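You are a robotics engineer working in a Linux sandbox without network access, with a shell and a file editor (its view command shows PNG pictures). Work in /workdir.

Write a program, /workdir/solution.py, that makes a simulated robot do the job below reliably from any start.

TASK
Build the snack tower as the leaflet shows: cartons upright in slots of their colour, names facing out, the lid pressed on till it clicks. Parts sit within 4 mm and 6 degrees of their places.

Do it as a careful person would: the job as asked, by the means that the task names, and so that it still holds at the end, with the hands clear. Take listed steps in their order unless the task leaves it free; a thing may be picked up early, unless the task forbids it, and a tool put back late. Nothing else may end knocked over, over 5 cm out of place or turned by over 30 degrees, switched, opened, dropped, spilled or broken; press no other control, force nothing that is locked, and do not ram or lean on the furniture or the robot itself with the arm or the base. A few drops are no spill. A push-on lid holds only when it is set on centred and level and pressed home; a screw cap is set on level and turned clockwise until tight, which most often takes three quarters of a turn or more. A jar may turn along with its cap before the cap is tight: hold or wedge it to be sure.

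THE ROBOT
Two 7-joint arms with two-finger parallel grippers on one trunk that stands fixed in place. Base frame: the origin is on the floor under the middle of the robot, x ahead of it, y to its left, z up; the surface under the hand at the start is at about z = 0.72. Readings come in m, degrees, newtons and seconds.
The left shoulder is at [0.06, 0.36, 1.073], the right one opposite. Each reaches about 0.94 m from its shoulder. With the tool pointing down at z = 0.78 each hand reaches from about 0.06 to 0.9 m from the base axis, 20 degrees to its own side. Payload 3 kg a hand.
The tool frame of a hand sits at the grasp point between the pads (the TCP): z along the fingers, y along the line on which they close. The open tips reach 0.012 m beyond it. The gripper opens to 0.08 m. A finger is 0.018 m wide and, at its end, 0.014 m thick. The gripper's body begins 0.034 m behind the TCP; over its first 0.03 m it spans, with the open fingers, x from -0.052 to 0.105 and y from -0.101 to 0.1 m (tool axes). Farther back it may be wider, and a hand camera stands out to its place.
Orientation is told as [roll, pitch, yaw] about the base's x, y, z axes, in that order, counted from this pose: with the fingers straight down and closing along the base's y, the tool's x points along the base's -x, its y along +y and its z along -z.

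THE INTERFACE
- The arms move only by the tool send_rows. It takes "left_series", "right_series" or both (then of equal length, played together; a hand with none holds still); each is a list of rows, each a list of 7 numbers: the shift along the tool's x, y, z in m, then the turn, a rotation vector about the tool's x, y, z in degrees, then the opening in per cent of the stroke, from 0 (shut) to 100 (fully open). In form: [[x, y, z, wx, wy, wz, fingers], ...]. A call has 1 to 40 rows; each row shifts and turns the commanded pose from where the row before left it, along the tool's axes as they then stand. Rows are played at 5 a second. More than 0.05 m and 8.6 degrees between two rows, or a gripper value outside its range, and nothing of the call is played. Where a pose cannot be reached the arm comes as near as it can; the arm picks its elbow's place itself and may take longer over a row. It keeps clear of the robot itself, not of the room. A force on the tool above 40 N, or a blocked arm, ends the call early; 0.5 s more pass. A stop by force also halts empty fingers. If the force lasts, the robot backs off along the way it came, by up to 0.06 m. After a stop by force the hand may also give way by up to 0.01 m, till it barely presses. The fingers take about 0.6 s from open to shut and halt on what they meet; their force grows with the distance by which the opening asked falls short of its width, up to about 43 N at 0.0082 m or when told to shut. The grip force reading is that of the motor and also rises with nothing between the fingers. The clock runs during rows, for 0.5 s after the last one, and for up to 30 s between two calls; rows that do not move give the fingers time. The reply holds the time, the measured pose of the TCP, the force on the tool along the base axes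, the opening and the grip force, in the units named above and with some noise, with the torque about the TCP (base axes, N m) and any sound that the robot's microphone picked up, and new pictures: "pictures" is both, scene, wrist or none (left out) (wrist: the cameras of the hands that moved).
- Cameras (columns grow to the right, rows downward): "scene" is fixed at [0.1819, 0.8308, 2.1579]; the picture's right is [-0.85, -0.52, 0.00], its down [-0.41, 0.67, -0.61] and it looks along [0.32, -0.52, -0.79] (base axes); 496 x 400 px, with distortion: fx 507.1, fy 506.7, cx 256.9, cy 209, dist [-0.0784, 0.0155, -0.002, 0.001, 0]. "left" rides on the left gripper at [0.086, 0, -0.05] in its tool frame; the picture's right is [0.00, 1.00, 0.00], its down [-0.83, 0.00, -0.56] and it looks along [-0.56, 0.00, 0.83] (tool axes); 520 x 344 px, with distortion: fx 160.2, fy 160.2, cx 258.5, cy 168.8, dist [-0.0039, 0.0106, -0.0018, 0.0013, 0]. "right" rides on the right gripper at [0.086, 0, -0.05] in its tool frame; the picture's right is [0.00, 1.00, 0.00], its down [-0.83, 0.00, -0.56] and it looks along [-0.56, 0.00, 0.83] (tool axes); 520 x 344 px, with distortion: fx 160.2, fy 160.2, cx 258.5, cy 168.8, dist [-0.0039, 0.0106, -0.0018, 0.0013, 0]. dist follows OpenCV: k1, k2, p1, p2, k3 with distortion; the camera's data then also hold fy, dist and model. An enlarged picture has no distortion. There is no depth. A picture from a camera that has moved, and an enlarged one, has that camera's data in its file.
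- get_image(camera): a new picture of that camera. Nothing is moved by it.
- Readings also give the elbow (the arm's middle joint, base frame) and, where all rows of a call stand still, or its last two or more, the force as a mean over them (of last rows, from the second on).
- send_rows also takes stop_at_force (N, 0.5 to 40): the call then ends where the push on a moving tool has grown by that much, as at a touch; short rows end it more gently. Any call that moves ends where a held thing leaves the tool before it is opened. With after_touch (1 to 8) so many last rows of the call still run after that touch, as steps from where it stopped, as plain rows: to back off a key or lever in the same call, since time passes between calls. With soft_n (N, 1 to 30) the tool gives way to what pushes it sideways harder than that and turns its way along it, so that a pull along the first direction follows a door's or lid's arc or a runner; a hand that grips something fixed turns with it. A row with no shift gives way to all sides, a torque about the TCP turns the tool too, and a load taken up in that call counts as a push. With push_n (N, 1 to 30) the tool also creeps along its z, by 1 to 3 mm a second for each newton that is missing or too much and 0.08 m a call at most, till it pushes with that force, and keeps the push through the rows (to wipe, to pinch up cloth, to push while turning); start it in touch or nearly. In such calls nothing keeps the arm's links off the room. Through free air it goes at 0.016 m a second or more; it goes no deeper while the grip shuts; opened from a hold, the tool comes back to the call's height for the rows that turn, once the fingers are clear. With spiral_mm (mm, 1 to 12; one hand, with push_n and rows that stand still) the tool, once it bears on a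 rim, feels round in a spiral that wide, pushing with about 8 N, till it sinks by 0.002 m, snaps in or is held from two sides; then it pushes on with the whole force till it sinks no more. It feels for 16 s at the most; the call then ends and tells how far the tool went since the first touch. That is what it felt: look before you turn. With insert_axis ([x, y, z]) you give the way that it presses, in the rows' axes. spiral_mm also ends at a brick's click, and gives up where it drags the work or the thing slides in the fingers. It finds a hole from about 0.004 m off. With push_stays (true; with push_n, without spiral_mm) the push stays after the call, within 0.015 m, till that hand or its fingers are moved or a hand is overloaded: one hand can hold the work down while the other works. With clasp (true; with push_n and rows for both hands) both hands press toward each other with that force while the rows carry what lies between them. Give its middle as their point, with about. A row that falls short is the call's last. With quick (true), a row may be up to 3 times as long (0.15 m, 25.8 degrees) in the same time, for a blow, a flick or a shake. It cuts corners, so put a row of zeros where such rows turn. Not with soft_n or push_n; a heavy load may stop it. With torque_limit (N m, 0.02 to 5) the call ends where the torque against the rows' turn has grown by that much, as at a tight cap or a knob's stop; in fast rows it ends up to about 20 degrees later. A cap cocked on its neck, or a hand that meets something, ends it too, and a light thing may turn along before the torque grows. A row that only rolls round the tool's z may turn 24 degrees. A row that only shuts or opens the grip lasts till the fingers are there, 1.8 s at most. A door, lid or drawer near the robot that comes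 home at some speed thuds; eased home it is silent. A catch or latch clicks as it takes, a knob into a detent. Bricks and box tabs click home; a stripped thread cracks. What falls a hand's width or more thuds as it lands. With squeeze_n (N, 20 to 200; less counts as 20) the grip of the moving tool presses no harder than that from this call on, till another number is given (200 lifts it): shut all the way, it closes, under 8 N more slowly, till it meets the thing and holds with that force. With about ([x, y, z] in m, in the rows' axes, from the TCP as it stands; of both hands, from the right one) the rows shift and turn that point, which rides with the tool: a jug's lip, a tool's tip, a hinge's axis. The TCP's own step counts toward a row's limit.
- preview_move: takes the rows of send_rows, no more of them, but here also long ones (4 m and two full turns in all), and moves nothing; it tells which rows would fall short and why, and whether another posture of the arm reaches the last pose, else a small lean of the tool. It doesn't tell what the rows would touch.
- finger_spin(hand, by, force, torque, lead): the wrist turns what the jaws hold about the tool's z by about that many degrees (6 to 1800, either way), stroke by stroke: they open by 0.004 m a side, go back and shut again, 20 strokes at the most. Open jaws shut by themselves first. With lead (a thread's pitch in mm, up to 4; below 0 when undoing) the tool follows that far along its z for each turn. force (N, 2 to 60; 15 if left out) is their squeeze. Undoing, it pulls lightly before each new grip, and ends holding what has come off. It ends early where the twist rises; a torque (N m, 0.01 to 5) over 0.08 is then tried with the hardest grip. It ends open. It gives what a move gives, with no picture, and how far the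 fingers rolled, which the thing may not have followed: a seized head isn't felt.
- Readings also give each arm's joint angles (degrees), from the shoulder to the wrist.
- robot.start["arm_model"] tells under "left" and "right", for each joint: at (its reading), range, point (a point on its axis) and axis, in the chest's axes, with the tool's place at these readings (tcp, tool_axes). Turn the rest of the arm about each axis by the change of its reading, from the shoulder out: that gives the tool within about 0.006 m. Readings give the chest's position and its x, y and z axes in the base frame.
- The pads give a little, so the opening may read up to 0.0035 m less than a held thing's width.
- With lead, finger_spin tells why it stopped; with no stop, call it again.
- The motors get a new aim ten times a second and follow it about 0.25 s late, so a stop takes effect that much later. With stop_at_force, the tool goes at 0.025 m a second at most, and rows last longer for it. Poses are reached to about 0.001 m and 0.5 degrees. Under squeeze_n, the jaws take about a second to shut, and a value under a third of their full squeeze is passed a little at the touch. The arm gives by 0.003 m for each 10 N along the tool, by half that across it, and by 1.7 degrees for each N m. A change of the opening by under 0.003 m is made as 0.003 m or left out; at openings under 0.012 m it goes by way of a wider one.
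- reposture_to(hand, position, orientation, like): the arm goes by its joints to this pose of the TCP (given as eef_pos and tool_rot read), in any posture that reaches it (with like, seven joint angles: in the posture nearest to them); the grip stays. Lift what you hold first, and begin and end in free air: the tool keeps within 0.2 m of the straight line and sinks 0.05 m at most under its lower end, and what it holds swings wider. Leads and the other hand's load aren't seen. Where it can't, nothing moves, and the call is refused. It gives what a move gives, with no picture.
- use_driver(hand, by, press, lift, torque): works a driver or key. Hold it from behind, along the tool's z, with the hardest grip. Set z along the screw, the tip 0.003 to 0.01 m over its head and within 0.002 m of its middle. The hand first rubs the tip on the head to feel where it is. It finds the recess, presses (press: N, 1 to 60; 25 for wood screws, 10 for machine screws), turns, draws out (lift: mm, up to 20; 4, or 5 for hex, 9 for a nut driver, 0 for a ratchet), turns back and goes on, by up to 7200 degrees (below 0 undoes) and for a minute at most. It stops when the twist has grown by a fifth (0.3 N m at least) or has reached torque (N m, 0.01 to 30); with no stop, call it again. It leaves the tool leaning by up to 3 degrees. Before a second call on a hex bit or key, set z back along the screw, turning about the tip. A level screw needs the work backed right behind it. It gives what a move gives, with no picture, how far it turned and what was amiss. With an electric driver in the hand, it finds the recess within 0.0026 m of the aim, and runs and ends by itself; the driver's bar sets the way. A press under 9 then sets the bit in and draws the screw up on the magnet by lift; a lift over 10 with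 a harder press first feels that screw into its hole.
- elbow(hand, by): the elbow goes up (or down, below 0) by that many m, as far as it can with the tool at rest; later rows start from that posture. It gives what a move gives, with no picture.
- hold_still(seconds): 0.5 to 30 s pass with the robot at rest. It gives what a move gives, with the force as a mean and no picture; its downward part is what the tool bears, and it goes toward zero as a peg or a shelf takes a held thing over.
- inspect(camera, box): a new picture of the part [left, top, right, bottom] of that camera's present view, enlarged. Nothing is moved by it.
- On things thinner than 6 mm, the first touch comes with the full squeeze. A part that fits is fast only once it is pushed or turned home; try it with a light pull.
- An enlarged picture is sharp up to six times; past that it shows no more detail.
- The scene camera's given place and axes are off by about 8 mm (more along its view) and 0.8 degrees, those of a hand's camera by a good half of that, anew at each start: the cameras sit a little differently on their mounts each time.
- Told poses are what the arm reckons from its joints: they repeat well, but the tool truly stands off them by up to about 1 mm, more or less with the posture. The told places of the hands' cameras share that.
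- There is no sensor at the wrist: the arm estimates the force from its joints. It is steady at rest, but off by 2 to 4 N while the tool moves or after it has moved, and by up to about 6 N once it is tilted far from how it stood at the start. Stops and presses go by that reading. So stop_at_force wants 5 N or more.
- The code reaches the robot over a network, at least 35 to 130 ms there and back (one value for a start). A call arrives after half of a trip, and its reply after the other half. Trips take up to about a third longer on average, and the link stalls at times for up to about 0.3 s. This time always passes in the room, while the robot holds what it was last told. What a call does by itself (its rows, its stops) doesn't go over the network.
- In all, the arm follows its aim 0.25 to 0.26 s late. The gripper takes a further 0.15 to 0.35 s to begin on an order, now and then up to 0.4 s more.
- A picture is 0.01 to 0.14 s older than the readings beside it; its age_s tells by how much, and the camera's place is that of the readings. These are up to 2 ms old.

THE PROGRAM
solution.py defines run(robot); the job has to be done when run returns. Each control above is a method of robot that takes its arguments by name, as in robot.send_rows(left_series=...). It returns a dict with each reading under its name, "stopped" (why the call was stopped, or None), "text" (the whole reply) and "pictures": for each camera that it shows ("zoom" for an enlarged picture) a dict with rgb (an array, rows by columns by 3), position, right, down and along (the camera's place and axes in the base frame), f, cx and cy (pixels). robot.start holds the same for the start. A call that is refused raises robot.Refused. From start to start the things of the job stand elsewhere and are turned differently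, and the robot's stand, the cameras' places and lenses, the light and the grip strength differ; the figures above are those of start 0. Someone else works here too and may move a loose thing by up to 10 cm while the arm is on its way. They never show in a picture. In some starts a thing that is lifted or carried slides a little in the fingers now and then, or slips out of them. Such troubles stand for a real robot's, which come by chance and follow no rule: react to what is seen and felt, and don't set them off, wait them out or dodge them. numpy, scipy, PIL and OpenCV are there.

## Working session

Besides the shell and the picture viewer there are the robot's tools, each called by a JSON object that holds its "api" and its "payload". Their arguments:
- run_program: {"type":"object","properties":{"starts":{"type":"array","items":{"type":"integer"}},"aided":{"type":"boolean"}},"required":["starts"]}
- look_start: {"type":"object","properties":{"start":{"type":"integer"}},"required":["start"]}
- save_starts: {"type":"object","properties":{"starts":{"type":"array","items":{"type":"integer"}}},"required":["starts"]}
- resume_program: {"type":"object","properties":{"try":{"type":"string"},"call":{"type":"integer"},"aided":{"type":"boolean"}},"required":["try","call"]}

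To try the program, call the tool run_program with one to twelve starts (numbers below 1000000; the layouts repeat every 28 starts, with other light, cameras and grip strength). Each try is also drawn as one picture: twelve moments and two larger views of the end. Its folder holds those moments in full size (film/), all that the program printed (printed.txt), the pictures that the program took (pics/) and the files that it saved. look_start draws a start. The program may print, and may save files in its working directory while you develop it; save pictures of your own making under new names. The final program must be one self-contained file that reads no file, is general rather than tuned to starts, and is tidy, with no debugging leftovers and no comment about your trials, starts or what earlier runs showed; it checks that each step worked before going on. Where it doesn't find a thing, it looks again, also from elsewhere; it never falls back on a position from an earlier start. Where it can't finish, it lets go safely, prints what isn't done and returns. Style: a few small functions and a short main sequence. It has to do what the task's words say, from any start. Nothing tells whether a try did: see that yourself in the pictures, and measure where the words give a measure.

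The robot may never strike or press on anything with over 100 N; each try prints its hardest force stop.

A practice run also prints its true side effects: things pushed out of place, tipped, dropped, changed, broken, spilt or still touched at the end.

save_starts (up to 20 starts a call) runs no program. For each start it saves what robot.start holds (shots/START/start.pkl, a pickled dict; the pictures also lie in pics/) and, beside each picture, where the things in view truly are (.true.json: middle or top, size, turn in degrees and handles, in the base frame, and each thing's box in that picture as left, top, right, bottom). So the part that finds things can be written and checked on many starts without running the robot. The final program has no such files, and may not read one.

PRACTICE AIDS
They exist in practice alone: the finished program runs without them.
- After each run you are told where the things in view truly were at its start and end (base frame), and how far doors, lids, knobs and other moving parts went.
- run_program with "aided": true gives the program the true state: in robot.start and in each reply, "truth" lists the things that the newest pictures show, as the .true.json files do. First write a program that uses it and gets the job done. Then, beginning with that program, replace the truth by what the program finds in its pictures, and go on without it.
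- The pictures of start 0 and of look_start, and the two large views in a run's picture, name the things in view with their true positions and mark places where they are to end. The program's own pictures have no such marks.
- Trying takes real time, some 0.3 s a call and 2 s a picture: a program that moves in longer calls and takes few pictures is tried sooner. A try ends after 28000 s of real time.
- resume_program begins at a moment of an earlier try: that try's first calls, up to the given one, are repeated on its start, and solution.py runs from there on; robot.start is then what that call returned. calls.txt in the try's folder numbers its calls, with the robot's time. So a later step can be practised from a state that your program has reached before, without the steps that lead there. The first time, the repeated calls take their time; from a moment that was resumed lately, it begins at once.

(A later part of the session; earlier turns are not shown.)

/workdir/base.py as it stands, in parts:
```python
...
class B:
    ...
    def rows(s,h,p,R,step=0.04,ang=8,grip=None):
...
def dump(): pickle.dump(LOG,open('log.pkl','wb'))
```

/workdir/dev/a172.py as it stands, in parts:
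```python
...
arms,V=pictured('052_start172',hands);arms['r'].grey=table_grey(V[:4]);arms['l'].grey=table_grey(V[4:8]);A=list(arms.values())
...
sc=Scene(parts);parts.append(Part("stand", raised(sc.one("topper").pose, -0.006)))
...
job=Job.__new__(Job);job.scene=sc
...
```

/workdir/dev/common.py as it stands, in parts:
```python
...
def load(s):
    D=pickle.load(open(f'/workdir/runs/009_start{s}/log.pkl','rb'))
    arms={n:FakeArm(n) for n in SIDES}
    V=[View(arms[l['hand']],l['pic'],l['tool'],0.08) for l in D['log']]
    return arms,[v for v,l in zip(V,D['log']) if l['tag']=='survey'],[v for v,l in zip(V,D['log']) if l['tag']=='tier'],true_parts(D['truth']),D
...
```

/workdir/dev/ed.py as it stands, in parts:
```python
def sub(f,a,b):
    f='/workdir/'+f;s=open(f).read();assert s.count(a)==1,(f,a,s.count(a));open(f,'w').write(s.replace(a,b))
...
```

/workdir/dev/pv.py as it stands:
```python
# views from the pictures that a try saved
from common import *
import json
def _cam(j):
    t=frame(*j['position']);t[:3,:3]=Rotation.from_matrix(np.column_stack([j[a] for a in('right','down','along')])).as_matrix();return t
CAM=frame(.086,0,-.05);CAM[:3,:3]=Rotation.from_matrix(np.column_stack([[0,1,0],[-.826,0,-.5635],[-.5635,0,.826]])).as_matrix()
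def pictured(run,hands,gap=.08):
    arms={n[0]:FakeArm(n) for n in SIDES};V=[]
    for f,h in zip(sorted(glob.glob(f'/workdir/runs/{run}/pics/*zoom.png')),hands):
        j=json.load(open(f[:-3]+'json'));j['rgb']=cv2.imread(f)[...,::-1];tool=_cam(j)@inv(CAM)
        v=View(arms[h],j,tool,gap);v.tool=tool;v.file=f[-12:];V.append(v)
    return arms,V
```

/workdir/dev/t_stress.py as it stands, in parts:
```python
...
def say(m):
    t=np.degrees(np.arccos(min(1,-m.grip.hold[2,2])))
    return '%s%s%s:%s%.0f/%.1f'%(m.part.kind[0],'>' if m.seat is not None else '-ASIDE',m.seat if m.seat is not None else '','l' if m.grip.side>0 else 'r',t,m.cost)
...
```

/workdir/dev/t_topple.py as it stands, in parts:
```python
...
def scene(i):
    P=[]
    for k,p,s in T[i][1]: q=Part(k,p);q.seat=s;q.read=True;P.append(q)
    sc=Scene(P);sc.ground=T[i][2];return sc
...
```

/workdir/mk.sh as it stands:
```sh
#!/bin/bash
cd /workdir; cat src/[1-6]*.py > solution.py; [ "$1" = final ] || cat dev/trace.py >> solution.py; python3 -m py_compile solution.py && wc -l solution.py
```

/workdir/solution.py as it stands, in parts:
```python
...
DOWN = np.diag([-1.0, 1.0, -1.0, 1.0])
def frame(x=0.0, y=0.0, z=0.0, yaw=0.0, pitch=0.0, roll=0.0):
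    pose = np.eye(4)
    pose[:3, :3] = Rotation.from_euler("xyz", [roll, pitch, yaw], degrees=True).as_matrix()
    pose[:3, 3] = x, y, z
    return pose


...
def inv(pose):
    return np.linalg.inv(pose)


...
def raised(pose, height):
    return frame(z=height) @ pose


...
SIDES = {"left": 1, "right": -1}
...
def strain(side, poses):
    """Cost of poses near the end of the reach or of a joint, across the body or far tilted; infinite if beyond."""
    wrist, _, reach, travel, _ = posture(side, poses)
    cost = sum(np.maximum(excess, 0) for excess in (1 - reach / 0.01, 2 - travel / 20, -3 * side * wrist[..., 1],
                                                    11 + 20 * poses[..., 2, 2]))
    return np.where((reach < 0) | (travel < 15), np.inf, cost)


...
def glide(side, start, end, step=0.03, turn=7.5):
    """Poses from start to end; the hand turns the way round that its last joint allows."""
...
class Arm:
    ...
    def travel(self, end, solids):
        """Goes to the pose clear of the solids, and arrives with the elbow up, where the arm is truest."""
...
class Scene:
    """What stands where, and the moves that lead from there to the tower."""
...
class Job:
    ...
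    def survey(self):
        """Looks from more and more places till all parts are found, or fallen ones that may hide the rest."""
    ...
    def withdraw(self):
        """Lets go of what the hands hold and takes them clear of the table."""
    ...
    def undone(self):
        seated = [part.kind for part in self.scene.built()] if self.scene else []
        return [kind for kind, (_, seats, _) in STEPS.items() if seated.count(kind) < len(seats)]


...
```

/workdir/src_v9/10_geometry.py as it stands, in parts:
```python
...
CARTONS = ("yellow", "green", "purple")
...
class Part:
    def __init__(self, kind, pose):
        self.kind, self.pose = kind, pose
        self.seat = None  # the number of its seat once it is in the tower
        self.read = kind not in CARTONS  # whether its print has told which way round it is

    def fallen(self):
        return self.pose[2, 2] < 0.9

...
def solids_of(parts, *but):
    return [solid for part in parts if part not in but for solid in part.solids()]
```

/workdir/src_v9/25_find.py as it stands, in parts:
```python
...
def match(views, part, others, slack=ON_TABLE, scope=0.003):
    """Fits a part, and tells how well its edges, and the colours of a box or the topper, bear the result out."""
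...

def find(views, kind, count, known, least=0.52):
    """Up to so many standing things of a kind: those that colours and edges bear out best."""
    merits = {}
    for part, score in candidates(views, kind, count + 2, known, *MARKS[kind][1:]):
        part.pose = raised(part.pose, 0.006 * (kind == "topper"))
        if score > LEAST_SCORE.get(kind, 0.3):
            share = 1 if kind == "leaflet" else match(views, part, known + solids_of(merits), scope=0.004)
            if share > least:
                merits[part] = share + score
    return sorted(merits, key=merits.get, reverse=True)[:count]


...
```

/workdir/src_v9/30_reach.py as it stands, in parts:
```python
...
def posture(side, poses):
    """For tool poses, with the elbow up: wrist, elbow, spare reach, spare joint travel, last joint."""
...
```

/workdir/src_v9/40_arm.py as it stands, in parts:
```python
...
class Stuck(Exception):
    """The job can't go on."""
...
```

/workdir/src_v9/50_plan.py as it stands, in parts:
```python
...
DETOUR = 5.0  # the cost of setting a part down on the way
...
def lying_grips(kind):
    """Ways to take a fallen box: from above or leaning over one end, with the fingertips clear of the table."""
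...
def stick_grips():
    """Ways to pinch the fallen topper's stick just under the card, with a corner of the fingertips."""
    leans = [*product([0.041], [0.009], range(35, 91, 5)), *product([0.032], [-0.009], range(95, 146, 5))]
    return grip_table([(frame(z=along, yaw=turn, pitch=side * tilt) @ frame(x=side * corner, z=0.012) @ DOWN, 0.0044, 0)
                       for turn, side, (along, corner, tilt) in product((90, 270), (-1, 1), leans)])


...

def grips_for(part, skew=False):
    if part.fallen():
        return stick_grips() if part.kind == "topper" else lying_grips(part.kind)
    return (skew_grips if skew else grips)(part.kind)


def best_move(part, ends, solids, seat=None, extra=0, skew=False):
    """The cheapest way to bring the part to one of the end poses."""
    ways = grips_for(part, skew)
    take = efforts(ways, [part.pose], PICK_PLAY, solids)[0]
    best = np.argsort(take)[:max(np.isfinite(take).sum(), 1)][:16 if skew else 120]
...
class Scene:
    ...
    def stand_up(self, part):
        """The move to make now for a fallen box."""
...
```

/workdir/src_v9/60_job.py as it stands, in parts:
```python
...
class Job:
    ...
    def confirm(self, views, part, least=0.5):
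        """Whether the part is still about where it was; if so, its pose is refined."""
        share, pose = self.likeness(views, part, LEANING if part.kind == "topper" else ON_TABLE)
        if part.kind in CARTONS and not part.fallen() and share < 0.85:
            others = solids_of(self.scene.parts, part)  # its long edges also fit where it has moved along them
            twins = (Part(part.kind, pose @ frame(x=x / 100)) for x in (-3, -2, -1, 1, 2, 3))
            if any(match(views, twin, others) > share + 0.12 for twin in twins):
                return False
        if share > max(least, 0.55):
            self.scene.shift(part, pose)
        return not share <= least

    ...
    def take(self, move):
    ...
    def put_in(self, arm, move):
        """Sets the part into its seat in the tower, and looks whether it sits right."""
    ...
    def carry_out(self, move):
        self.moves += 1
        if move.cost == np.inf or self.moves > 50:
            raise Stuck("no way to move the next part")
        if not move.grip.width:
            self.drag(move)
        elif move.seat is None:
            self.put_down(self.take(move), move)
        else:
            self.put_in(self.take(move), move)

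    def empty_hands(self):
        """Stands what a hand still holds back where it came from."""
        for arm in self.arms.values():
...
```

```bash
cd /workdir && cat src/[1-4]*.py > solution.py && cat >> solution.py <<'E'

import pickle
def run(robot):
    arms={s:Arm(robot,n) for n,s in SIDES.items()}
    for a in arms.values(): a.travel(a.home,[(frame(),(4,4,0,.99))])
    rng=np.random.default_rng(0);out=[]
    while len(out)<500:
        side=int(rng.choice([-1,1]));a=arms[side]
        P=frame(rng.uniform(.42,.75),-side*rng.uniform(-.1,.35),rng.uniform(.78,.9),rng.uniform(0,360),rng.choice([0,20,35,45,55])*rng.choice([-1,1]))@DOWN
        if not max(strain(side,P),strain(side,raised(P,.09)))<4: continue
        top=raised(P,.09);poses=glide(side,a.aim,top,.04,8)+[P];rows=[]
        if len(poses)>40: continue
        for p,q in zip([a.aim,*poses],poses):
            s=inv(p)@q;rows.append(np.r_[s[:3,3],Rotation.from_matrix(s[:3,:3]).as_rotvec(degrees=True),100].tolist())
        r=robot.preview_move(**{a.name+'_series':rows});out.append((side,P,len(rows),r['text']))
    pickle.dump(out,open('probe.pkl','wb'))
E
```

```text
(no output)
```

{"api": "run_program", "payload": {"starts": [0], "aided": true}}

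```text
start 0: the program ran to its end; ended at 39 s after 502 calls; force stops 0; side effects: none; picture: runs/054_start0/film.png
truly, at the start (base frame, m): large round tier middle [0.796, -0.07, 0.731], turned -90.0 degrees; yellow wafer carton middle [0.611, -0.099, 0.764], turned -27.0 degrees; green cracker carton middle [0.803, 0.101, 0.764], turned 75.0 degrees; yellow wafer carton middle [0.573, 0.053, 0.764], turned 17.0 degrees; green cracker carton middle [0.697, 0.152, 0.764], turned -85.0 degrees; yellow wafer carton middle [0.58, 0.126, 0.764], turned 138.0 degrees; green cracker carton middle [0.889, 0.108, 0.764], turned 76.0 degrees; gold square column middle [0.624, -0.012, 0.771], turned 75.0 degrees; small round tier middle [0.835, -0.293, 0.762], turned -76.0 degrees; purple sweet carton middle [0.598, 0.221, 0.755], turned 129.0 degrees; purple sweet carton middle [0.614, -0.374, 0.755], turned -19.0 degrees; purple sweet carton middle [0.57, -0.237, 0.755], turned -124.0 degrees; purple sweet carton middle [0.724, -0.35, 0.755], turned 150.0 degrees; pink thank-you topper middle [0.676, -0.345, 0.78], turned -90.0 degrees; round lid with gold knob middle [0.684, -0.234, 0.738], turned -94.0 degrees; banknote on a skewer middle [0.652, -0.5, 0.849], turned -90.0 degrees
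truly, at the end (base frame, m): large round tier middle [0.796, -0.07, 0.731], turned -90.0 degrees; yellow wafer carton middle [0.611, -0.099, 0.764], turned -27.0 degrees; green cracker carton middle [0.803, 0.101, 0.764], turned 75.0 degrees; yellow wafer carton middle [0.573, 0.053, 0.764], turned 17.0 degrees; green cracker carton middle [0.697, 0.152, 0.764], turned -85.0 degrees; yellow wafer carton middle [0.58, 0.126, 0.764], turned 138.0 degrees; green cracker carton middle [0.889, 0.108, 0.764], turned 76.0 degrees; gold square column middle [0.624, -0.012, 0.771], turned 75.0 degrees; small round tier middle [0.835, -0.293, 0.762], turned -76.0 degrees; purple sweet carton middle [0.598, 0.221, 0.755], turned 129.0 degrees; purple sweet carton middle [0.614, -0.374, 0.755], turned -19.0 degrees; purple sweet carton middle [0.57, -0.237, 0.755], turned -124.0 degrees; purple sweet carton middle [0.724, -0.35, 0.755], turned 150.0 degrees; pink thank-you topper middle [0.676, -0.345, 0.78], turned -90.0 degrees; round lid with gold knob middle [0.684, -0.234, 0.738], turned -94.0 degrees; banknote on a skewer middle [0.592, -0.545, 0.849], turned -90.0 degrees
```

```bash
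cd /workdir && cp final_v9.py solution.py; cd dev && cat > t_probe.py <<'E'
from common import *
import re,collections
D=pickle.load(open('/workdir/runs/054_start0/probe.pkl','rb'))
C=collections.Counter(re.sub(r'[-\d.]+','#',d[3])[:260] for d in D)
for k,v in C.most_common(8): print(v,k)
E
python3 t_probe.py
```

```text
497 every row is in reach
1 left hand would fall short: row #, #, # (row #: joint # at its end (# is at the shoulder); short by # m and # degrees; another posture of the arm reaches the last pose)
1 left hand would fall short: row # (row #: joint # at its end (# is at the shoulder); short by # m and # degrees; another posture of the arm reaches the last pose)
1 right hand would fall short: row #, # (row #: joint # at its end (# is at the shoulder); short by # m and # degrees; another posture of the arm reaches the last pose)
```

```bash
cd /workdir/dev && cat >> t_probe.py <<'E'
for side,P,n,t in D:
    if 'short' in t: print(side,P[:3,3].round(2),P[:3,2].round(2),n,[np.round(x,2) for x in posture(side,P)],t[:150])
E=np.array([[*posture(s,P)[1]*[1,s,1],*posture(s,P)[0]*[1,s,1]] for s,P,n,t in D])
print(np.percentile(E,[0,2,10,50],axis=0).round(2))
E
python3 t_probe.py | tail -8; sed -n 1,30p mkdrop.py | cut -c1-200
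```

```text
1 right hand would fall short: row #, # (row #: joint # at its end (# is at the shoulder); short by # m and # degrees; another posture of the arm reaches the last pose)
1 [ 0.65 -0.17  0.78] [ 0.63 -0.33 -0.71] 21 [array([ 0.59, -0.09,  0.98]), array([0.31, 0.15, 1.12]), np.float64(0.01), np.float64(16.18), np.float64(16.48)] left hand would fall short: row 19, 20, 21 (row 19: joint 7 at its end (1 is at the shoulder); short by 0.03 m and 6.0 degrees; another posture of the
1 [ 0.54 -0.25  0.87] [ 0.45 -0.55 -0.71] 21 [array([ 0.49, -0.18,  1.08]), array([0.26, 0.12, 1.17]), np.float64(0.02), np.float64(20.26), np.float64(40.95)] left hand would fall short: row 20 (row 20: joint 7 at its end (1 is at the shoulder); short by 0.012 m and 2.0 degrees; another posture of the arm re
-1 [ 0.7  -0.03  0.79] [ 0.52  0.24 -0.82] 21 [array([ 0.66, -0.06,  1.01]), array([ 0.34, -0.22,  1.17]), np.float64(0.04), np.float64(18.5), np.float64(37.23)] right hand would fall short: row 20, 21 (row 20: joint 7 at its end (1 is at the shoulder); short by 0.021 m and 6.0 degrees; another posture of the a
[[ 0.14  0.06  1.05  0.29 -0.29  0.92]
 [ 0.18  0.09  1.1   0.35 -0.23  0.95]
 [ 0.21  0.11  1.14  0.39 -0.17  0.98]
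 [ 0.26  0.18  1.24  0.51 -0.03  1.04]]
# builds a practice program: resumes before the topper's step, drops the topper again and again
import sys,pickle,re,subprocess,numpy as np
drops=sys.argv[1];S={}
for run in sys.argv[2:]:
    D=pickle.load(open(f'/workdir/runs/{run}/log.pkl','rb'))
    l=[l for l in open(f'/workdir/runs/{run}/log.txt') if ' take topper' in l][0].split();call=int(l[-1])
    v=[v for v in D['views'] if v['call']>call][0];print(run,call)
    S[float(l[0])]=dict(parts=[(k,p.tolist(),s) for k,p,s in v['parts']],mount={k:m.tolist() for k,m in D['mount'].items()},grey={k:np.array(g).tolist() for k,g in D['grey'].items()},
      first=[(k,p.tolist()) for k,p,s in [w for w in D['views'] if w['parts']][0]['parts']])
subprocess.run('/workdir/mk.sh')
open('/workdir/solution.py','a').write(f'''
_SS={S!r}
def _run(robot):
    _S=_SS[min(_SS,key=lambda t:abs(t-robot.start['clock']))]
    robot.start=dict(robot.start);robot.start["pictures"]={{n:robot.get_image(camera=n)["pictures"][n] for n in SIDES}}
    job=_T['job']=Job(robot)
    for a in job.arms.values(): a.mount=np.array(_S['mount'][a.name]);a.grey=np.array(_S['grey'][a.name])
    job.scene=Scene([Part(k,np.array(p)) for k,p in _S['first']]);job.scene.parts=[]
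    for k,p,s in _S['parts']:
        q=Part(k,np.array(p));q.seat=s;q.read=True;job.scene.parts.append(q)
    home=job.scene.one('topper').pose
    for x,y,z,yaw,pitch,roll in {drops}:
        top=job.scene.one('topper');top.seat=None;job.moves=0
        end=frame(x,y,z)@home@frame(yaw=yaw,pitch=pitch,roll=roll)
        arm=job.take(best_move(top,alike('topper',end),job.scene.solids(top)));_log('DROP',x,y,z)
        arm.travel(arm.way_back and min(alike('topper',end),key=lambda e:strain(arm.side,e@arm.hold))@arm.hold,job.solids(top))
        arm.load=None;arm.fingers(0.02)
        try:
            job.survey();t=[t for t in robot.truth or [] if 'topper' in t['name']];p=job.scene.one('topper')
            print('lies',[(t['centre'],t['yaw'],t.get('tilt')) for t in t],_p(p.pose),_err(p))
```

```bash
cd /workdir/dev && cat ed.py && python3 - <<'E'
from ed import *
sub(F,'''def find(views, kind, count, known, least=0.52):''','''def best_nearby(views, carton, others):
    """The best share and pose of fits that begin around a carton: its long edges and print also fit some way off."""
    if carton.fallen():
        starts = [frame(x, y) @ carton.pose for x, y in product(np.arange(-2, 3) * 0.005, repeat=2)]
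    else:
        starts = [carton.pose @ frame(x=x / 100) for x in (-3, -2, -1, 1, 2, 3)]
    twins = [Part(carton.kind, start) for start in starts]
    return max(((np.fmax(match(views, twin, others), 0), twin.pose) for twin in twins), key=lambda result: result[0])


def find(views, kind, count, known, least=0.52):''')
sub(J,'''        if part.kind in CARTONS and not part.fallen() and share < 0.85:
            others = solids_of(self.scene.parts, part)  # its long edges also fit where it has moved along them
            twins = (Part(part.kind, pose @ frame(x=x / 100)) for x in (-3, -2, -1, 1, 2, 3))
            if any(match(views, twin, others) > share + 0.12 for twin in twins):
                return False
''','''        if part.kind in CARTONS and share < 0.85:
            rival = best_nearby(views, Part(part.kind, pose), solids_of(self.scene.parts, part))
            if rival[0] > share + 0.12:
                share, pose = rival if part.fallen() else (0, pose)
''')
sub(G,'''        self.read = kind not in CARTONS  # whether its print has told which way round it is
''','''        self.read = kind not in CARTONS  # whether its print has told which way round it is
        self.tried = []  # the grips of its moves that have not ended well
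''')
sub(P,'''def grips_for(part, skew=False):
    if part.fallen():
        return stick_grips() if part.kind == "topper" else lying_grips(part.kind)
    return (skew_grips if skew else grips)(part.kind)
''','''def grips_for(part, skew=False):
    """The ways to hold the part as it is; those like grips that have failed on it more than once cost more."""
    if part.fallen():
        ways = (stick_grips() if part.kind == "topper" else lying_grips(part.kind)).copy()
    else:
        ways = (skew_grips if skew else grips)(part.kind).copy()
    failures = sum((ways.side == grip.side) & (abs(ways.hold - grip.hold).max((1, 2)) < 0.4) for grip in part.tried)
    ways.cost += DETOUR * np.maximum(failures - 1, 0)
    return ways
''')
sub(J,'''            raise Stuck("no way to move the next part")
        if not move.grip.width:''','''            raise Stuck("no way to move the next part")
        move.part.tried.append(move.grip)
        if not move.grip.width:''')
sub(J,'''            self.put_in(self.take(move), move)

''','''            self.put_in(self.take(move), move)
        move.part.tried.clear()

''')
E
cat > b172.py <<'E'
exec(open('a172.py').read().split("for p in parts: print(p.kind,p.seat")[0])
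g=sc.fallen()[0];P=g.pose
for name,views,least in (('survey',V[72:80],.68),('close',[V[80]],.5),('three',V[80:83],.5)):
    print(name);t=time.time()
    for dy in (-18,-12,-6,0,6,12,18):
        row=[]
        for dx in (-12,-6,0,6,12):
            g.pose=frame(dx/1000,dy/1000)@P;s=job.confirm(views,g,least);row.append('%d(%3.0f %3.0f)'%(s,*(1000*(g.pose-P)[:2,3])))
        print('  ',*row)
    print((time.time()-t)/35)
g.pose=P;g.read=True
for i in range(6):
    m=sc.stand_up(g);print(say(m),m.end[:3,3]);m.part.tried.append(m.grip)
g.pose=frame(.010,.009)@P
pickle.dump(([(p.kind,p.pose,p.seat) for p in sc.parts],sc.ground,{a.name:(a.mount,a.grey) for a in A}),open('fails/172a.pkl','wb'))
E
OMP_NUM_THREADS=1 python3 b172.py
```

```text
def sub(f,a,b):
    f='/workdir/'+f;s=open(f).read();assert s.count(a)==1,(f,a,s.count(a));open(f,'w').write(s.replace(a,b))
def between(f,a,b,new):
    f='/workdir/'+f;s=open(f).read();i=s.index(a);j=s.index(b,i+1) if b else len(s);open(f,'w').write(s[:i]+new+s[j:])
G,V,F,R,A,P,J,T=['src/10_geometry.py','src/20_vision.py','src/25_find.py','src/30_reach.py','src/40_arm.py','src/50_plan.py','src/60_job.py','dev/trace.py']
[]
0.9165350778254004
[]
survey
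   1( -1  -8) 1( -2 -17) 1( -2 -17) 1( -1  -8) 1( -1  -8)
   1( -0   0) 1( -0  -0) 1( -0  -0) 1(  0  -0) 1(  0  -0)
   1( -0   0) 1(  0  -0) 1(  0  -0) 1(  0  -0) 1(  0  -0)
   1( -0  -0) 1( -0  -0) 1( -0  -0) 1(  0  -0) 1( -0  -0)
   1( -0  -0) 1( -0  -0) 1( -0  -0) 1( -0  -0) 1(  0  -0)
   1( -0  -0) 1( -0  -0) 1( -0  -0) 1( -0  -0) 1(  0  -0)
   1(  0   9) 1(  0   9) 1(  0   9) 1(  1   9) 1(  1   9)
4.69444158417838
close
   1( -0  -8) 1( -1 -20) 1( -1 -17) 1( -0  -8) 1( -0  -8)
   1( -0  -8) 1(  0   2) 1(  0   2) 1(  0   2) 1(  0   2)
   1(  0   2) 1(  0   2) 1(  0   2) 1(  0   2) 1(  0   2)
   1(  0   2) 1(  0   2) 1(  0   2) 1(  4   1) 1(  0   2)
   1(  0   2) 1(  0   2) 1(  0   2) 1(  0   2) 1(  0   2)
   1(  0   2) 1(  0   2) 1(  0   2) 1(  0   2) 1(  0   2)
   1(  1   9) 1(  1   9) 1(  1   6) 1(  1   6) 1(  0   2)
0.5942815848759242
three
   1( -1  -8) 1( -2 -17) 1( -2 -17) 1( -1  -8) 1( -1  -8)
   1( -1  -8) 1(  0   2) 1(  0   2) 1(  0   2) 1(  0   2)
   1(  0   2) 1(  0   2) 1(  0   2) 1(  0   2) 1(  0   2)
   1(  0   2) 1(  0   2) 1(  0   2) 1(  0   2) 1(  0   2)
   1(  0   2) 1(  0   2) 1(  0   2) 1(  0   2) 1(  0   2)
   1(  0   2) 1(  0   2) 1(  0   2) 1(  0   2) 1(  0   2)
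   1(  1  10) 1(  0   2) 1(  2  17) 1(  0   6) 1(  0   9)
1.801840727669852
g-ASIDE:l125/10.4 [0.502      0.05189488 0.73      ]
g-ASIDE:l125/10.4 [0.502      0.05189488 0.73      ]
y-ASIDE:l10/5.4 [ 0.54  -0.045  0.72 ]
y-ASIDE:l10/5.4 [ 0.54  -0.045  0.72 ]
y-ASIDE:r10/5.5 [ 0.555 -0.105  0.72 ]
y-ASIDE:r10/5.5 [ 0.555 -0.105  0.72 ]
```

```bash
cd /workdir/dev && python3 - <<'E'
from ed import *
sub(F,"product(np.arange(-2, 3) * 0.005, repeat=2)","product(np.arange(-3, 4) * 0.007, repeat=2)")
sub(J,'''                share, pose = rival if part.fallen() else (0, pose)
''','''                if not part.fallen():
                    return False
                share, pose = rival
''')
E
sed -i 's/for dx in (-12,-6,0,6,12)/for dx in (-17,-9,0,9,17)/; s/for dy in (-18,-12,-6,0,6,12,18)/for dy in (-20,-10,0,10,20)/; s/\/35/\/25/' b172.py; OMP_NUM_THREADS=1 python3 b172.py
cat > mkres.py <<'E'
# builds a practice program that goes on from a saved scene
import sys,pickle,subprocess,numpy as np
L,g,A=pickle.load(open(f'/workdir/dev/fails/{sys.argv[1]}.pkl','rb'))
S=dict(parts=[(k,p.tolist(),s) for k,p,s in L],ground=g.tolist(),arms={n:(m.tolist(),np.array(c).tolist()) for n,(m,c) in A.items()})
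subprocess.run('/workdir/mk.sh')
open('/workdir/solution.py','a').write(f'''
_S={S!r}
def _run(robot):
    robot.start=dict(robot.start);robot.start["pictures"]={{n:robot.get_image(camera=n)["pictures"][n] for n in SIDES}}
    job=_T['job']=Job(robot)
    for a in job.arms.values(): a.mount,a.grey=map(np.array,_S['arms'][a.name])
    P=[]
    for k,p,s in _S['parts']:
        q=Part(k,np.array(p));q.seat=s;q.read=s is not None or k not in CARTONS;P.append(q)
    sc=job.scene=Scene(P);sc.ground=np.float32(_S['ground']);job.survey()
    {sys.argv[2]}
    job.withdraw();print(job.undone())
''')
E
python3 mkres.py 172a "job.build()"
```

```text
[]
0.9165350778254004
[]
survey
   1( -0  -0) 1( -0   0) 1( -0  -0) 1( -0  -0) 1( -0   0)
   1( -0  -0) 1( -0   0) 1( -0  -0) 1( -0   0) 1( -0   0)
   1( -0  -0) 1( -0  -0) 1( -0  -0) 1( -0  -0) 1( -0  -0)
   1( -0   0) 1(  0  -0) 1( -0  -0) 1(  0  -0) 1( -0  -0)
   1( -0   0) 1( -0   0) 1( -0   0) 1( -0  -0) 1( -0  -0)
8.9382337474823
close
   1(  0   2) 1(  0   2) 1(  0   2) 1(  0   2) 1(  0   2)
   1(  0   2) 1(  0   2) 1(  0   2) 1(  0   2) 1(  0   2)
   1(  4  -0) 1(  0   2) 1(  0   2) 1(  0   2) 1(  0   2)
   1(  0   2) 1(  0   2) 1(  0   2) 1(  0   2) 1(  0   2)
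   1(  0   2) 1(  0   2) 1(  0   2) 1(  0   2) 1(  0   2)
1.2524230861663819
three
   1(  0   2) 1(  0   2) 1(  0   2) 1(  0   2) 1(  0   2)
   1(  0   2) 1(  0   2) 1(  0   2) 1(  0   2) 1(  0   2)
   1(  0   2) 1(  0   2) 1(  0   2) 1(  0   2) 1(  0   2)
   1(  0   2) 1(  0   2) 1(  0   2) 1(  0   2) 1(  0   2)
   1(  0   2) 1(  0   2) 1(  0   2) 1(  0   2) 1(  0   2)
3.561688642501831
g-ASIDE:l125/10.4 [0.502      0.05189488 0.73      ]
g-ASIDE:l125/10.4 [0.502      0.05189488 0.73      ]
y-ASIDE:l10/5.4 [ 0.54  -0.045  0.72 ]
y-ASIDE:l10/5.4 [ 0.54  -0.045  0.72 ]
y-ASIDE:r10/5.5 [ 0.555 -0.105  0.72 ]
y-ASIDE:r10/5.5 [ 0.555 -0.105  0.72 ]
1641 solution.py
```

{"api": "resume_program", "payload": {"try": "052_start172", "call": 259, "aided": true}}

```text
start 172: the program ran to its end; ended at 1353 s after 343 calls; force stops 0; side effects: none; picture: runs/055_start172/film.png
truly, at the start (base frame, m): large round tier middle [0.708, -0.036, 0.731], turned -92.0 degrees; yellow wafer carton middle [0.602, 0.165, 0.764], turned 45.0 degrees; green cracker carton middle [0.481, -0.162, 0.764], turned -50.0 degrees; yellow wafer carton middle [0.492, 0.225, 0.764], turned 22.0 degrees; green cracker carton middle [0.587, 0.091, 0.764], turned 175.0 degrees; yellow wafer carton middle [0.478, 0.121, 0.764], turned 83.0 degrees; green cracker carton middle [0.759, 0.113, 0.764], turned 47.0 degrees; gold square column middle [0.561, 0.019, 0.771], turned 69.0 degrees; small round tier middle [0.728, -0.294, 0.762], turned -70.0 degrees; purple sweet carton middle [0.487, -0.087, 0.755], turned 100.0 degrees; purple sweet carton middle [0.669, -0.426, 0.755], turned -13.0 degrees; purple sweet carton middle [0.48, -0.325, 0.755], turned -119.0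 degrees; purple sweet carton middle [0.614, -0.299, 0.755], turned -76.0 degrees; pink thank-you topper middle [0.576, -0.346, 0.78], turned -90.0 degrees; round lid with gold knob middle [0.578, -0.205, 0.738], turned -91.0 degrees; banknote on a skewer middle [0.552, -0.5, 0.849], turned -90.0 degrees
truly, at the end (base frame, m): large round tier middle [0.708, -0.036, 0.731], turned -92.0 degrees; yellow wafer carton middle [0.751, 0.019, 0.77], turned 149.0 degrees; green cracker carton middle [0.686, 0.022, 0.77], turned -152.0 degrees; yellow wafer carton middle [0.652, -0.035, 0.77], turned -92.0 degrees; green cracker carton middle [0.781, -0.038, 0.77], turned 88.0 degrees; yellow wafer carton middle [0.749, -0.093, 0.77], turned 28.0 degrees; green cracker carton middle [0.683, -0.091, 0.77], turned -31.0 degrees; gold square column middle [0.717, -0.036, 0.777], turned -2.0 degrees; small round tier middle [0.717, -0.036, 0.858], turned 177.0 degrees; purple sweet carton middle [0.678, -0.034, 0.857], turned -93.0 degrees; purple sweet carton middle [0.756, -0.039, 0.857], turned 87.0 degrees; purple sweet carton middle [0.715, -0.075, 0.857], turned -2.0 degrees; pink thank-you topper middle [0.718, -0.037, 0.96], turned -93.0 degrees; round lid with gold knob middle [0.717, -0.036, 0.912], turned 173.0 degrees; banknote on a skewer middle [0.492, -0.545, 0.849], turned -90.0 degrees; banknote on a skewer middle [0.552, -0.5, 0.849], turned -90.0 degrees
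Looking again: the green is not where it was
Looking again: stopped in row 16 (right hand): the held thing left the tool; the commanded pose is now the measured one
[]
real 508s cpu 37s views 85
```

```bash
cd /workdir && cut -c1-190 runs/055_start172/log.txt | head -60
```

```text
   0.0 survey call 2
 672.0   view 0 call 4 right (0.5197 -0.2803 1.0396 y0.3 t0.1) gap 0.0796 elb 13 aimerr [0.2 -0.2 0.3 | 0.0 0.1 -0.2]
 674.5   view 1 call 6 right (0.5994 -0.0602 1.0389 y0.3 t0.1) gap 0.0796 elb 23 aimerr [0.4 -0.1 0.8 | 0.1 0.1 -0.2]
 679.8   view 2 call 8 right (0.7499 -0.0809 1.0388 y149.8 t0.4) gap 0.0796 elb 56 aimerr [0.3 0.6 0.9 | -0.3 0.1 0.2]
 684.2     elbow right [0.3229, -0.359, 1.2671] [-3.7, 39.3, 12.7, 66.4, -8.4, 75.0, -171.7]
 685.2   view 3 call 12 right (0.8000 -0.3005 1.0404 y-179.8 t0.1) gap 0.0796 elb 20 aimerr [-0.0 0.4 -0.3 | -0.1 0.1 -0.1]
 695.4   view 4 call 15 left (0.5195 0.2795 1.0400 y0.1 t0.3) gap 0.08 elb 9 aimerr [0.4 -0.4 0.0 | 0.1 0.2 -0.1]
 698.0   view 5 call 17 left (0.5999 0.0596 1.0398 y0.1 t0.3) gap 0.08 elb 20 aimerr [0.1 -0.3 0.2 | 0.1 0.2 -0.1]
 703.2   view 6 call 19 left (0.7499 0.0802 1.0397 y-150.0 t0.2) gap 0.08 elb 52 aimerr [0.0 -0.2 0.2 | -0.1 -0.1 -0.0]
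 705.7   view 7 call 21 left (0.8005 0.3004 1.0396 y-179.9 t0.1) gap 0.08 elb 55 aimerr [0.4 -0.3 0.3 | -0.1 0.1 -0.1]
 705.7 stand_up call 21
 705.7 study call 21
 723.9     elbow left [0.2959, 0.3209, 1.2961] [2.4, 33.0, 20.6, 107.2, -16.7, 42.6, -91.1]
 724.9   view 8 call 25 left (0.6541 0.1262 0.8603 y-123.3 t0.4) gap 0.08 elb 52 aimerr [0.3 0.3 -0.2 | -0.2 -0.2 -0.0]
 724.9     fit confirm green 0.90 [0.1 0.0 0.4 | 0.0 0.4 0.0] ERR [-0.1 -0.1  0. ] yaw 180 tilt 90/90
 724.9     contrasts green [0.   0.24]
 730.3   view 9 call 27 left (0.6351 0.0715 0.8598 y35.4 t0.1) gap 0.08 elb 17 aimerr [-0.4 0.1 0.1 | -0.1 0.1 0.1]
 730.3     fit confirm green 0.90 [0.5 0.0 -1.5 | 0.0 0.1 0.0] ERR [0.6 1.4 0. ] yaw -180 tilt 90/90
 730.3     contrasts green [0.  0.8]
 730.3 take green cost 10.2 side 1 tilt 125 w52 (0.6406 0.1393 0.7300 y-3.9 t90.0) -> None (0.5020 0.0519 0.7300 y-150.0 t90.0) call 27
 735.5   view 10 call 29 left (0.6395 0.1275 0.7813 y86.0 t35.2) gap 0.064 elb 15 aimerr [-0.2 0.2 0.0 | -0.1 0.1 0.0]
 735.5     fit confirm green 0.98 [0.1 0.0 -0.9 | 0.0 -0.1 -0.0] ERR [0.7 2.2 0. ] yaw 180 tilt 90/90
 741.5 put_down call 32
 749.3   view 11 call 34 left (0.4966 0.0615 0.7662 y-59.8 t35.2) gap 0.0498 elb 26 aimerr [-0.7 0.1 -0.2 | 0.1 0.1 -0.1]
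 749.3     fit measure_load green 1.00 [-0.1 -0.3 2.6 | 0.7 -0.6 0.1] ERR [ 0.6 -0.3 -1. ] yaw 180 tilt 90/90
 749.3     hold change [-0.1 -0.3 2.6 | 0.7 -0.6 0.1] ERR [ 0.6 -0.3 -1. ] yaw 180 tilt 90/90
 755.5   view 12 call 39 left (0.4973 0.0591 0.7810 y-59.3 t35.6) gap 0.0629 elb 25 aimerr [-0.5 -0.2 -0.2 | 0.1 -0.0 -0.0]
 755.5     fit confirm green 0.89 [-0.4 0.0 0.2 | 0.0 0.2 0.0] ERR [0.1 0.3 0. ] yaw -180 tilt 90/90
 755.5 study call 39
 762.9     elbow left [0.2207, 0.3, 1.351] [8.3, 17.9, 26.4, 132.8, -15.2, 31.9, -172.2]
 763.9   view 13 call 43 left (0.4841 0.0546 0.8595 y141.2 t0.2) gap 0.0629 elb 45 aimerr [-0.0 -0.0 0.4 | 0.1 0.1 0.1]
 763.9     fit confirm green 0.83 [0.3 0.0 1.4 | 0.0 -0.1 -0.0] ERR [-0.8  1.4  0. ] yaw -180 tilt 90/90
 763.9     contrasts green [0.  0.8]
 763.9 take green cost 2.4 side -1 tilt 45 w52 (0.5013 0.0533 0.7300 y-149.8 t90.0) -> None (0.5700 0.0450 0.7200 y-150.0 t0.0) call 43
 777.6     elbow left [0.0219, 0.3168, 1.395] [-33.8, -24.2, 10.3, 137.3, 4.5, 66.8, -25.8]
 787.7     elbow right [0.222, -0.1079, 1.2031] [55.7, 52.0, 5.6, 85.2, -43.7, 75.8, -35.8]
 788.7   view 14 call 51 right (0.4631 0.1188 0.7820 y120.0 t45.1) gap 0.0625 elb 15 aimerr [0.4 0.1 -0.1 | -0.1 0.1 0.1]
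 788.7     fit confirm green 0.26 [-1.4 0.0 2.7 | 0.0 -0.1 -0.0] ERR [ 15.1 -48.6   0. ] yaw -180 tilt 90/90
 796.1 put_down call 54
 802.9     elbow right [0.32, -0.2762, 1.2521] [12.2, 42.7, 19.0, 100.5, 43.7, 50.7, -125.6]
 803.9   view 15 call 58 right (0.5733 0.0392 0.8257 y119.7 t45.2) gap 0.0498 elb 51 aimerr [0.3 0.0 0.1 | 0.2 -0.1 0.2]
 803.9     fit measure_load green 0.66 [-1.1 -9.6 1.6 | -6.0 0.6 0.1] ERR [ -2.8   5.6 -28.9] yaw -179 tilt 0/6
 803.9     hold change [-1.1 -9.6 1.6 | -6.0 0.6 0.1] ERR [ -2.8   5.6 -28.9] yaw -179 tilt 0/6
 810.3   view 16 call 63 right (0.5698 0.0460 0.8400 y119.5 t38.8) gap 0.0627 elb 44 aimerr [0.2 0.3 -0.0 | 0.1 0.1 0.2]
 810.3     fit confirm green 0.85 [2.0 -1.2 0.0 | 0.0 0.0 -0.5] ERR [-6.1  7.9  0. ] yaw 180 tilt 0/0
 810.3     colour green 0.39 1
 810.3     colour green 0.19 1
 810.3     colour green 0.22 1
 810.3     colour green 0.33 1
 810.3     colour green 0.30 1
 810.3     colour green 0.25 1
 810.3     colour green 0.17 1
 810.3 take yellow cost 0.2 side -1 tilt 0 w20 (0.5397 0.1214 0.7200 y-60.4 t0.0) -> 0 (0.6515 -0.0342 0.7260 y-91.5 t0.0) call 63
 814.1   view 17 call 65 right (0.5399 0.1215 0.8421 y119.4 t0.2) gap 0.0302 elb 10 aimerr [-0.0 -0.2 -0.8 | 0.1 0.0 0.2]
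 814.1     fit confirm yellow 0.92 [-0.3 -0.2 0.0 | 0.0 0.0 0.1] ERR [-0.6  0.5  0. ] yaw -0 tilt 0/0
 814.1     fit check_around green 0.20 [-0.9 0.2 0.0 | 0.0 0.0 -0.2] ERR [-5.2  7.1  0. ] yaw 179 tilt 0/0
 814.1     colour green 0.50 1
 814.1 RAISED Surprise the green is not where it was
 814.1 empty_hands call 65
 814.1 survey call 65
```

```bash
cd /workdir/dev && python3 - <<'E'
from ed import *
sub(J,'''            rival = best_nearby(views, Part(part.kind, pose), solids_of(self.scene.parts, part))
            if rival[0] > share + 0.12:
                if not part.fallen():
                    return False
                share, pose = rival
''','''            rival, there = best_nearby(views, Part(part.kind, pose), solids_of(self.scene.parts, part))
            if rival > share + 0.12:
                part.pose = there if part.fallen() else part.pose
                return False
''')
E
python3 mkres.py 172a "job.stand_up_all=None
    for i in range(5):
        try: job.stand_up();break
        except Surprise as e: print(e);job.empty_hands();job.survey()"
```

```text
1640 solution.py
```

{"api": "resume_program", "payload": {"try": "052_start172", "call": 259, "aided": true}}

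```text
start 172: the program ran to its end; ended at 1179 s after 198 calls; force stops 0; side effects: none; picture: runs/056_start172/film.png
truly, at the start (base frame, m): large round tier middle [0.708, -0.036, 0.731], turned -92.0 degrees; yellow wafer carton middle [0.602, 0.165, 0.764], turned 45.0 degrees; green cracker carton middle [0.481, -0.162, 0.764], turned -50.0 degrees; yellow wafer carton middle [0.492, 0.225, 0.764], turned 22.0 degrees; green cracker carton middle [0.587, 0.091, 0.764], turned 175.0 degrees; yellow wafer carton middle [0.478, 0.121, 0.764], turned 83.0 degrees; green cracker carton middle [0.759, 0.113, 0.764], turned 47.0 degrees; gold square column middle [0.561, 0.019, 0.771], turned 69.0 degrees; small round tier middle [0.728, -0.294, 0.762], turned -70.0 degrees; purple sweet carton middle [0.487, -0.087, 0.755], turned 100.0 degrees; purple sweet carton middle [0.669, -0.426, 0.755], turned -13.0 degrees; purple sweet carton middle [0.48, -0.325, 0.755], turned -119.0 degrees; purple sweet carton middle [0.614, -0.299, 0.755], turned -76.0 degrees; pink thank-you topper middle [0.576, -0.346, 0.78], turned -90.0 degrees; round lid with gold knob middle [0.578, -0.205, 0.738], turned -91.0 degrees; banknote on a skewer middle [0.552, -0.5, 0.849], turned -90.0 degrees
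truly, at the end (base frame, m): large round tier middle [0.708, -0.036, 0.731], turned -91.0 degrees; yellow wafer carton middle [0.751, 0.019, 0.77], turned 149.0 degrees; green cracker carton middle [0.481, -0.162, 0.764], turned -50.0 degrees; yellow wafer carton middle [0.54, 0.121, 0.764], turned -60.0 degrees; green cracker carton middle [0.615, 0.119, 0.764], turned 150.0 degrees; yellow wafer carton middle [0.749, -0.093, 0.77], turned 28.0 degrees; green cracker carton middle [0.759, 0.113, 0.764], turned 47.0 degrees; gold square column middle [0.736, -0.195, 0.772], turned 90.0 degrees; small round tier middle [0.728, -0.294, 0.762], turned -70.0 degrees; purple sweet carton middle [0.487, -0.087, 0.755], turned 100.0 degrees; purple sweet carton middle [0.669, -0.426, 0.755], turned -13.0 degrees; purple sweet carton middle [0.48, -0.325, 0.755], turned -119.0 degrees; purple sweet carton middle [0.614, -0.299, 0.755], turned -76.0 degrees; pink thank-you topper middle [0.576, -0.346, 0.78], turned -90.0 degrees; round lid with gold knob middle [0.578, -0.205, 0.738], turned -91.0 degrees; banknote on a skewer middle [0.492, -0.545, 0.849], turned -90.0 degrees
the green is not where it was
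the right arm fell short
the right arm fell short
the right arm fell short
['yellow', 'green', 'column', 'small tier', 'purple', 'lid', 'topper']
real 393s cpu 108s views 57
```

```bash
cd /workdir && cut -c1-210 runs/056_start172/log.txt | grep -vE "view [0-9]+ .* 1\.0[34]|colour green|contrasts" | sed -n 22,100p
```

```text
 781.2   view 13 call 43 left (0.4844 0.0545 0.8598 y141.0 t0.2) gap 0.0629 elb 46 aimerr [0.2 -0.1 0.2 | 0.1 0.1 0.0]
 781.2     fit confirm green 0.80 [0.1 0.0 1.2 | -0.0 -0.1 -0.0] ERR [-0.3  1.4  0. ] yaw 180 tilt 90/90
 781.2 take green cost 2.4 side -1 tilt 45 w52 (0.5016 0.0532 0.7300 y-150.2 t90.0) -> None (0.5700 0.0450 0.7200 y-150.0 t0.0) call 43
 795.1     elbow left [0.022, 0.3191, 1.3949] [-33.2, -24.0, 9.7, 137.2, 4.5, 66.6, -25.9]
 805.2     elbow right [0.222, -0.1077, 1.204] [55.7, 51.8, 5.6, 85.7, -43.5, 75.7, -35.8]
 806.2   view 14 call 51 right (0.4632 0.1191 0.7819 y119.9 t45.0) gap 0.0625 elb 15 aimerr [0.1 0.4 -0.3 | -0.2 0.0 -0.1]
 806.2     fit confirm green 0.40 [-6.7 0.0 3.8 | 0.0 1.8 0.0] ERR [ 19.4 -45.7   0. ] yaw 180 tilt 90/90
 809.1   view 15 call 53 right (0.4248 0.0970 0.8116 y119.9 t45.2) gap 0.0625 elb 19 aimerr [-0.1 -0.2 -0.2 | 0.2 0.2 0.0]
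 811.0   view 16 call 55 right (0.5025 0.1415 0.8418 y119.7 t45.2) gap 0.0625 elb 11 aimerr [0.1 0.2 -0.2 | -0.0 0.2 0.1]
 813.1     fit confirm green 0.50 [-1.1 0.0 0.1 | 0.0 0.7 0.0] ERR [ 22.2 -33.7   0. ] yaw -180 tilt 90/90
 813.1 RAISED Surprise the green is not where it was
 813.1 empty_hands call 56
 813.1 survey call 56
 854.7     elbow left [0.324, 0.298, 1.256] [5.2, 42.7, 27.3, 64.2, -18.5, 77.5, -119.7]
 858.4     fit confirm green 0.65 [-0.8 0.0 3.2 | -0.0 1.7 0.0] ERR [ 4.9 -6.6  0. ] yaw -178 tilt 90/90
 858.4 FALLEN green (0.4397 0.1815 0.7300 y31.9 t90.0)ERR [-0.   1.1  0. ] yaw -0 tilt 90/90
 858.4 stand_up call 76
 858.4 study call 76
 893.5   view 25 call 78 left (0.4582 0.1803 0.8592 y-87.3 t0.1) gap 0.0798 elb 24 aimerr [0.4 0.2 0.6 | -0.1 -0.0 0.2]
 893.5     fit confirm green 0.77 [0.1 0.0 1.8 | 0.0 0.0 0.0] ERR [ 0.9 -0.3  0. ] yaw -0 tilt 90/90
 893.5 take green cost 2.5 side -1 tilt 45 w52 (0.4872 0.1053 0.7300 y-148.1 t90.0) -> None (0.5700 0.0450 0.7200 y-150.0 t0.0) call 78
 911.1 REPOSTURE right None
 911.1 RAISED Surprise the right arm fell short
 911.1 empty_hands call 81
 911.1 survey call 81
 916.8     elbow right [0.0739, -0.3349, 1.398] [-10.2, -12.1, 19.5, 136.4, 5.0, 55.0, 6.2]
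 927.7     elbow right [0.3159, -0.2859, 1.2621] [10.8, 40.6, 17.9, 65.1, -11.9, 76.1, -122.5]
 945.1     elbow left [0.224, 0.333, 1.3539] [-11.1, 18.5, 44.4, 104.9, -14.6, 62.5, 38.6]
 952.7     elbow left [0.324, 0.3022, 1.2569] [3.7, 42.6, 29.4, 64.9, -19.8, 77.1, -119.1]
 956.8 stand_up call 106
 956.8 take green cost 2.5 side -1 tilt 45 w52 (0.4858 0.1062 0.7300 y-148.4 t90.0) -> None (0.5700 0.0450 0.7200 y-150.0 t0.0) call 106
 977.6 REPOSTURE right None
 977.6 RAISED Surprise the right arm fell short
 977.6 empty_hands call 109
 977.6 survey call 109
 983.2     elbow right [0.0719, -0.3329, 1.3979] [-11.1, -12.6, 20.4, 136.7, 5.2, 55.1, 5.9]
 993.0     elbow right [0.321, -0.296, 1.2589] [6.1, 41.7, 25.3, 65.1, -17.1, 76.6, -120.3]
1010.4     elbow left [0.216, 0.3219, 1.3568] [-3.9, 16.4, 36.1, 105.4, -11.0, 61.7, 36.4]
1018.2     elbow left [0.3259, 0.305, 1.2541] [2.6, 43.6, 31.5, 64.2, -21.4, 78.0, -118.4]
1022.1 stand_up call 134
1022.1 take green cost 7.5 side -1 tilt 45 w52 (0.4859 0.1061 0.7300 y-148.3 t90.0) -> None (0.5700 0.0450 0.7200 y-150.0 t0.0) call 134
1043.1 REPOSTURE right None
1043.1 RAISED Surprise the right arm fell short
1043.1 empty_hands call 137
1043.1 survey call 137
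1048.8     elbow right [0.075, -0.34, 1.3991] [-5.2, -11.9, 14.6, 136.5, 3.7, 55.4, 7.1]
1059.9     elbow right [0.3072, -0.265, 1.265] [20.1, 39.4, 3.2, 65.5, -2.1, 75.1, -127.0]
1077.2     elbow left [0.2222, 0.3329, 1.3559] [-11.0, 17.9, 44.0, 105.5, -14.0, 62.0, 38.2]
1084.7     elbow left [0.323, 0.298, 1.256] [5.3, 42.5, 27.3, 64.3, -18.8, 77.5, -119.7]
1088.7 stand_up call 162
1088.7 take green cost 7.9 side -1 tilt 85 w52 (0.4859 0.1063 0.7300 y-148.5 t90.0) -> None (0.5619 0.2020 0.7300 y60.0 t90.0) call 162
1108.1   view 50 call 165 right (0.4468 0.1704 0.7805 y121.2 t5.0) gap 0.0625 elb 57 aimerr [0.6 -0.2 0.8 | -0.2 -0.0 0.2]
1108.1     fit confirm green 0.90 [-0.5 0.0 0.0 | 0.0 0.2 -0.0] ERR [0.2 1.  0. ] yaw 180 tilt 90/90
1113.3 put_down call 168
1120.5   view 51 call 170 right (0.6280 0.1641 0.7667 y-29.9 t5.0) gap 0.0496 elb 2 aimerr [-0.1 0.2 -0.2 | -0.1 0.0 -0.1]
1120.5     fit measure_load green 1.00 [0.1 -5.0 0.7 | -2.8 -0.2 0.1] ERR [ 0.8 -0.3 -2.6] yaw -180 tilt 90/87
1120.5     hold change [0.1 -5.0 0.7 | -2.8 -0.2 0.1] ERR [ 0.8 -0.3 -2.6] yaw -180 tilt 90/87
1126.7   view 52 call 175 right (0.6277 0.1639 0.7824 y-29.9 t7.8) gap 0.0625 elb 1 aimerr [-0.1 -0.1 0.2 | -0.1 -0.0 0.1]
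1126.7     fit confirm green 0.94 [0.1 0.0 -0.9 | 0.0 0.1 0.0] ERR [-0.7  0.6  0. ] yaw -180 tilt 90/90
1126.7 study call 175
1136.0     elbow right [-0.0089, -0.3973, 1.3899] [3.8, -26.2, -23.0, 137.1, -11.0, 67.4, -12.6]
1142.4   view 53 call 180 left (0.5781 0.2087 0.8599 y-58.8 t0.2) gap 0.0798 elb 54 aimerr [-0.5 -0.3 0.1 | -0.1 -0.2 0.0]
1142.4     fit confirm green 0.68 [0.4 0.0 1.0 | 0.0 -0.7 -0.0] ERR [ 0.1 -0.1  0. ] yaw 179 tilt 90/90
1142.4 take green cost 1.9 side 1 tilt 55 w52 (0.5623 0.2023 0.7300 y59.4 t90.0) -> None (0.6150 0.1200 0.7200 y-30.0 t0.0) call 180
1148.7   view 54 call 182 left (0.6278 0.1630 0.7813 y-30.5 t34.8) gap 0.0629 elb 43 aimerr [-0.3 -0.4 -0.1 | 0.1 -0.1 0.0]
1148.7     fit confirm green 0.90 [0.7 0.0 -0.7 | 0.0 0.1 0.0] ERR [0. 1. 0.] yaw 180 tilt 90/90
1154.8 put_down call 185
1161.3     elbow left [0.3369, 0.3461, 1.2449] [-0.7, 43.7, 12.0, 98.1, 45.1, 70.1, -138.4]
1162.3   view 55 call 189 left (0.6187 0.1254 0.8253 y-120.0 t55.2) gap 0.0498 elb 32 aimerr [0.4 0.4 0.3 | 0.0 -0.2 -0.0]
1162.3     fit measure_load green 0.96 [-1.7 -2.7 -0.7 | -1.1 0.6 -0.0] ERR [-1.6 -1.3  0.6] yaw 180 tilt 1/1
1162.3     hold change [-1.7 -2.7 -0.7 | -1.1 0.6 -0.0] ERR [-1.6 -1.3  0.6] yaw 180 tilt 1/1
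1165.8     !call 191 left stopped: stopped in row 8 (left hand): the force on the tool changed by as much as was asked; the commanded pose now lies on the row's line, as far along as the tool got heard: None F 
1168.9   view 56 call 194 left (0.6170 0.1241 0.8426 y-120.3 t54.0) gap 0.0627 elb 33 aimerr [-0.5 -0.3 -0.1 | -0.0 0.0 -0.0]
1168.9     fit confirm green 0.90 [1.0 2.0 0.0 | 0.0 0.0 -1.9] ERR [-0.9  0.7  0. ] yaw 178 tilt 0/0
1168.9 withdraw call 194
1168.9 empty_hands call 194
1178.2     elbow right [0.0119, -0.345, 1.3962] [-20.4, -23.5, -1.6, 137.1, -0.9, 66.7, -21.7]
```

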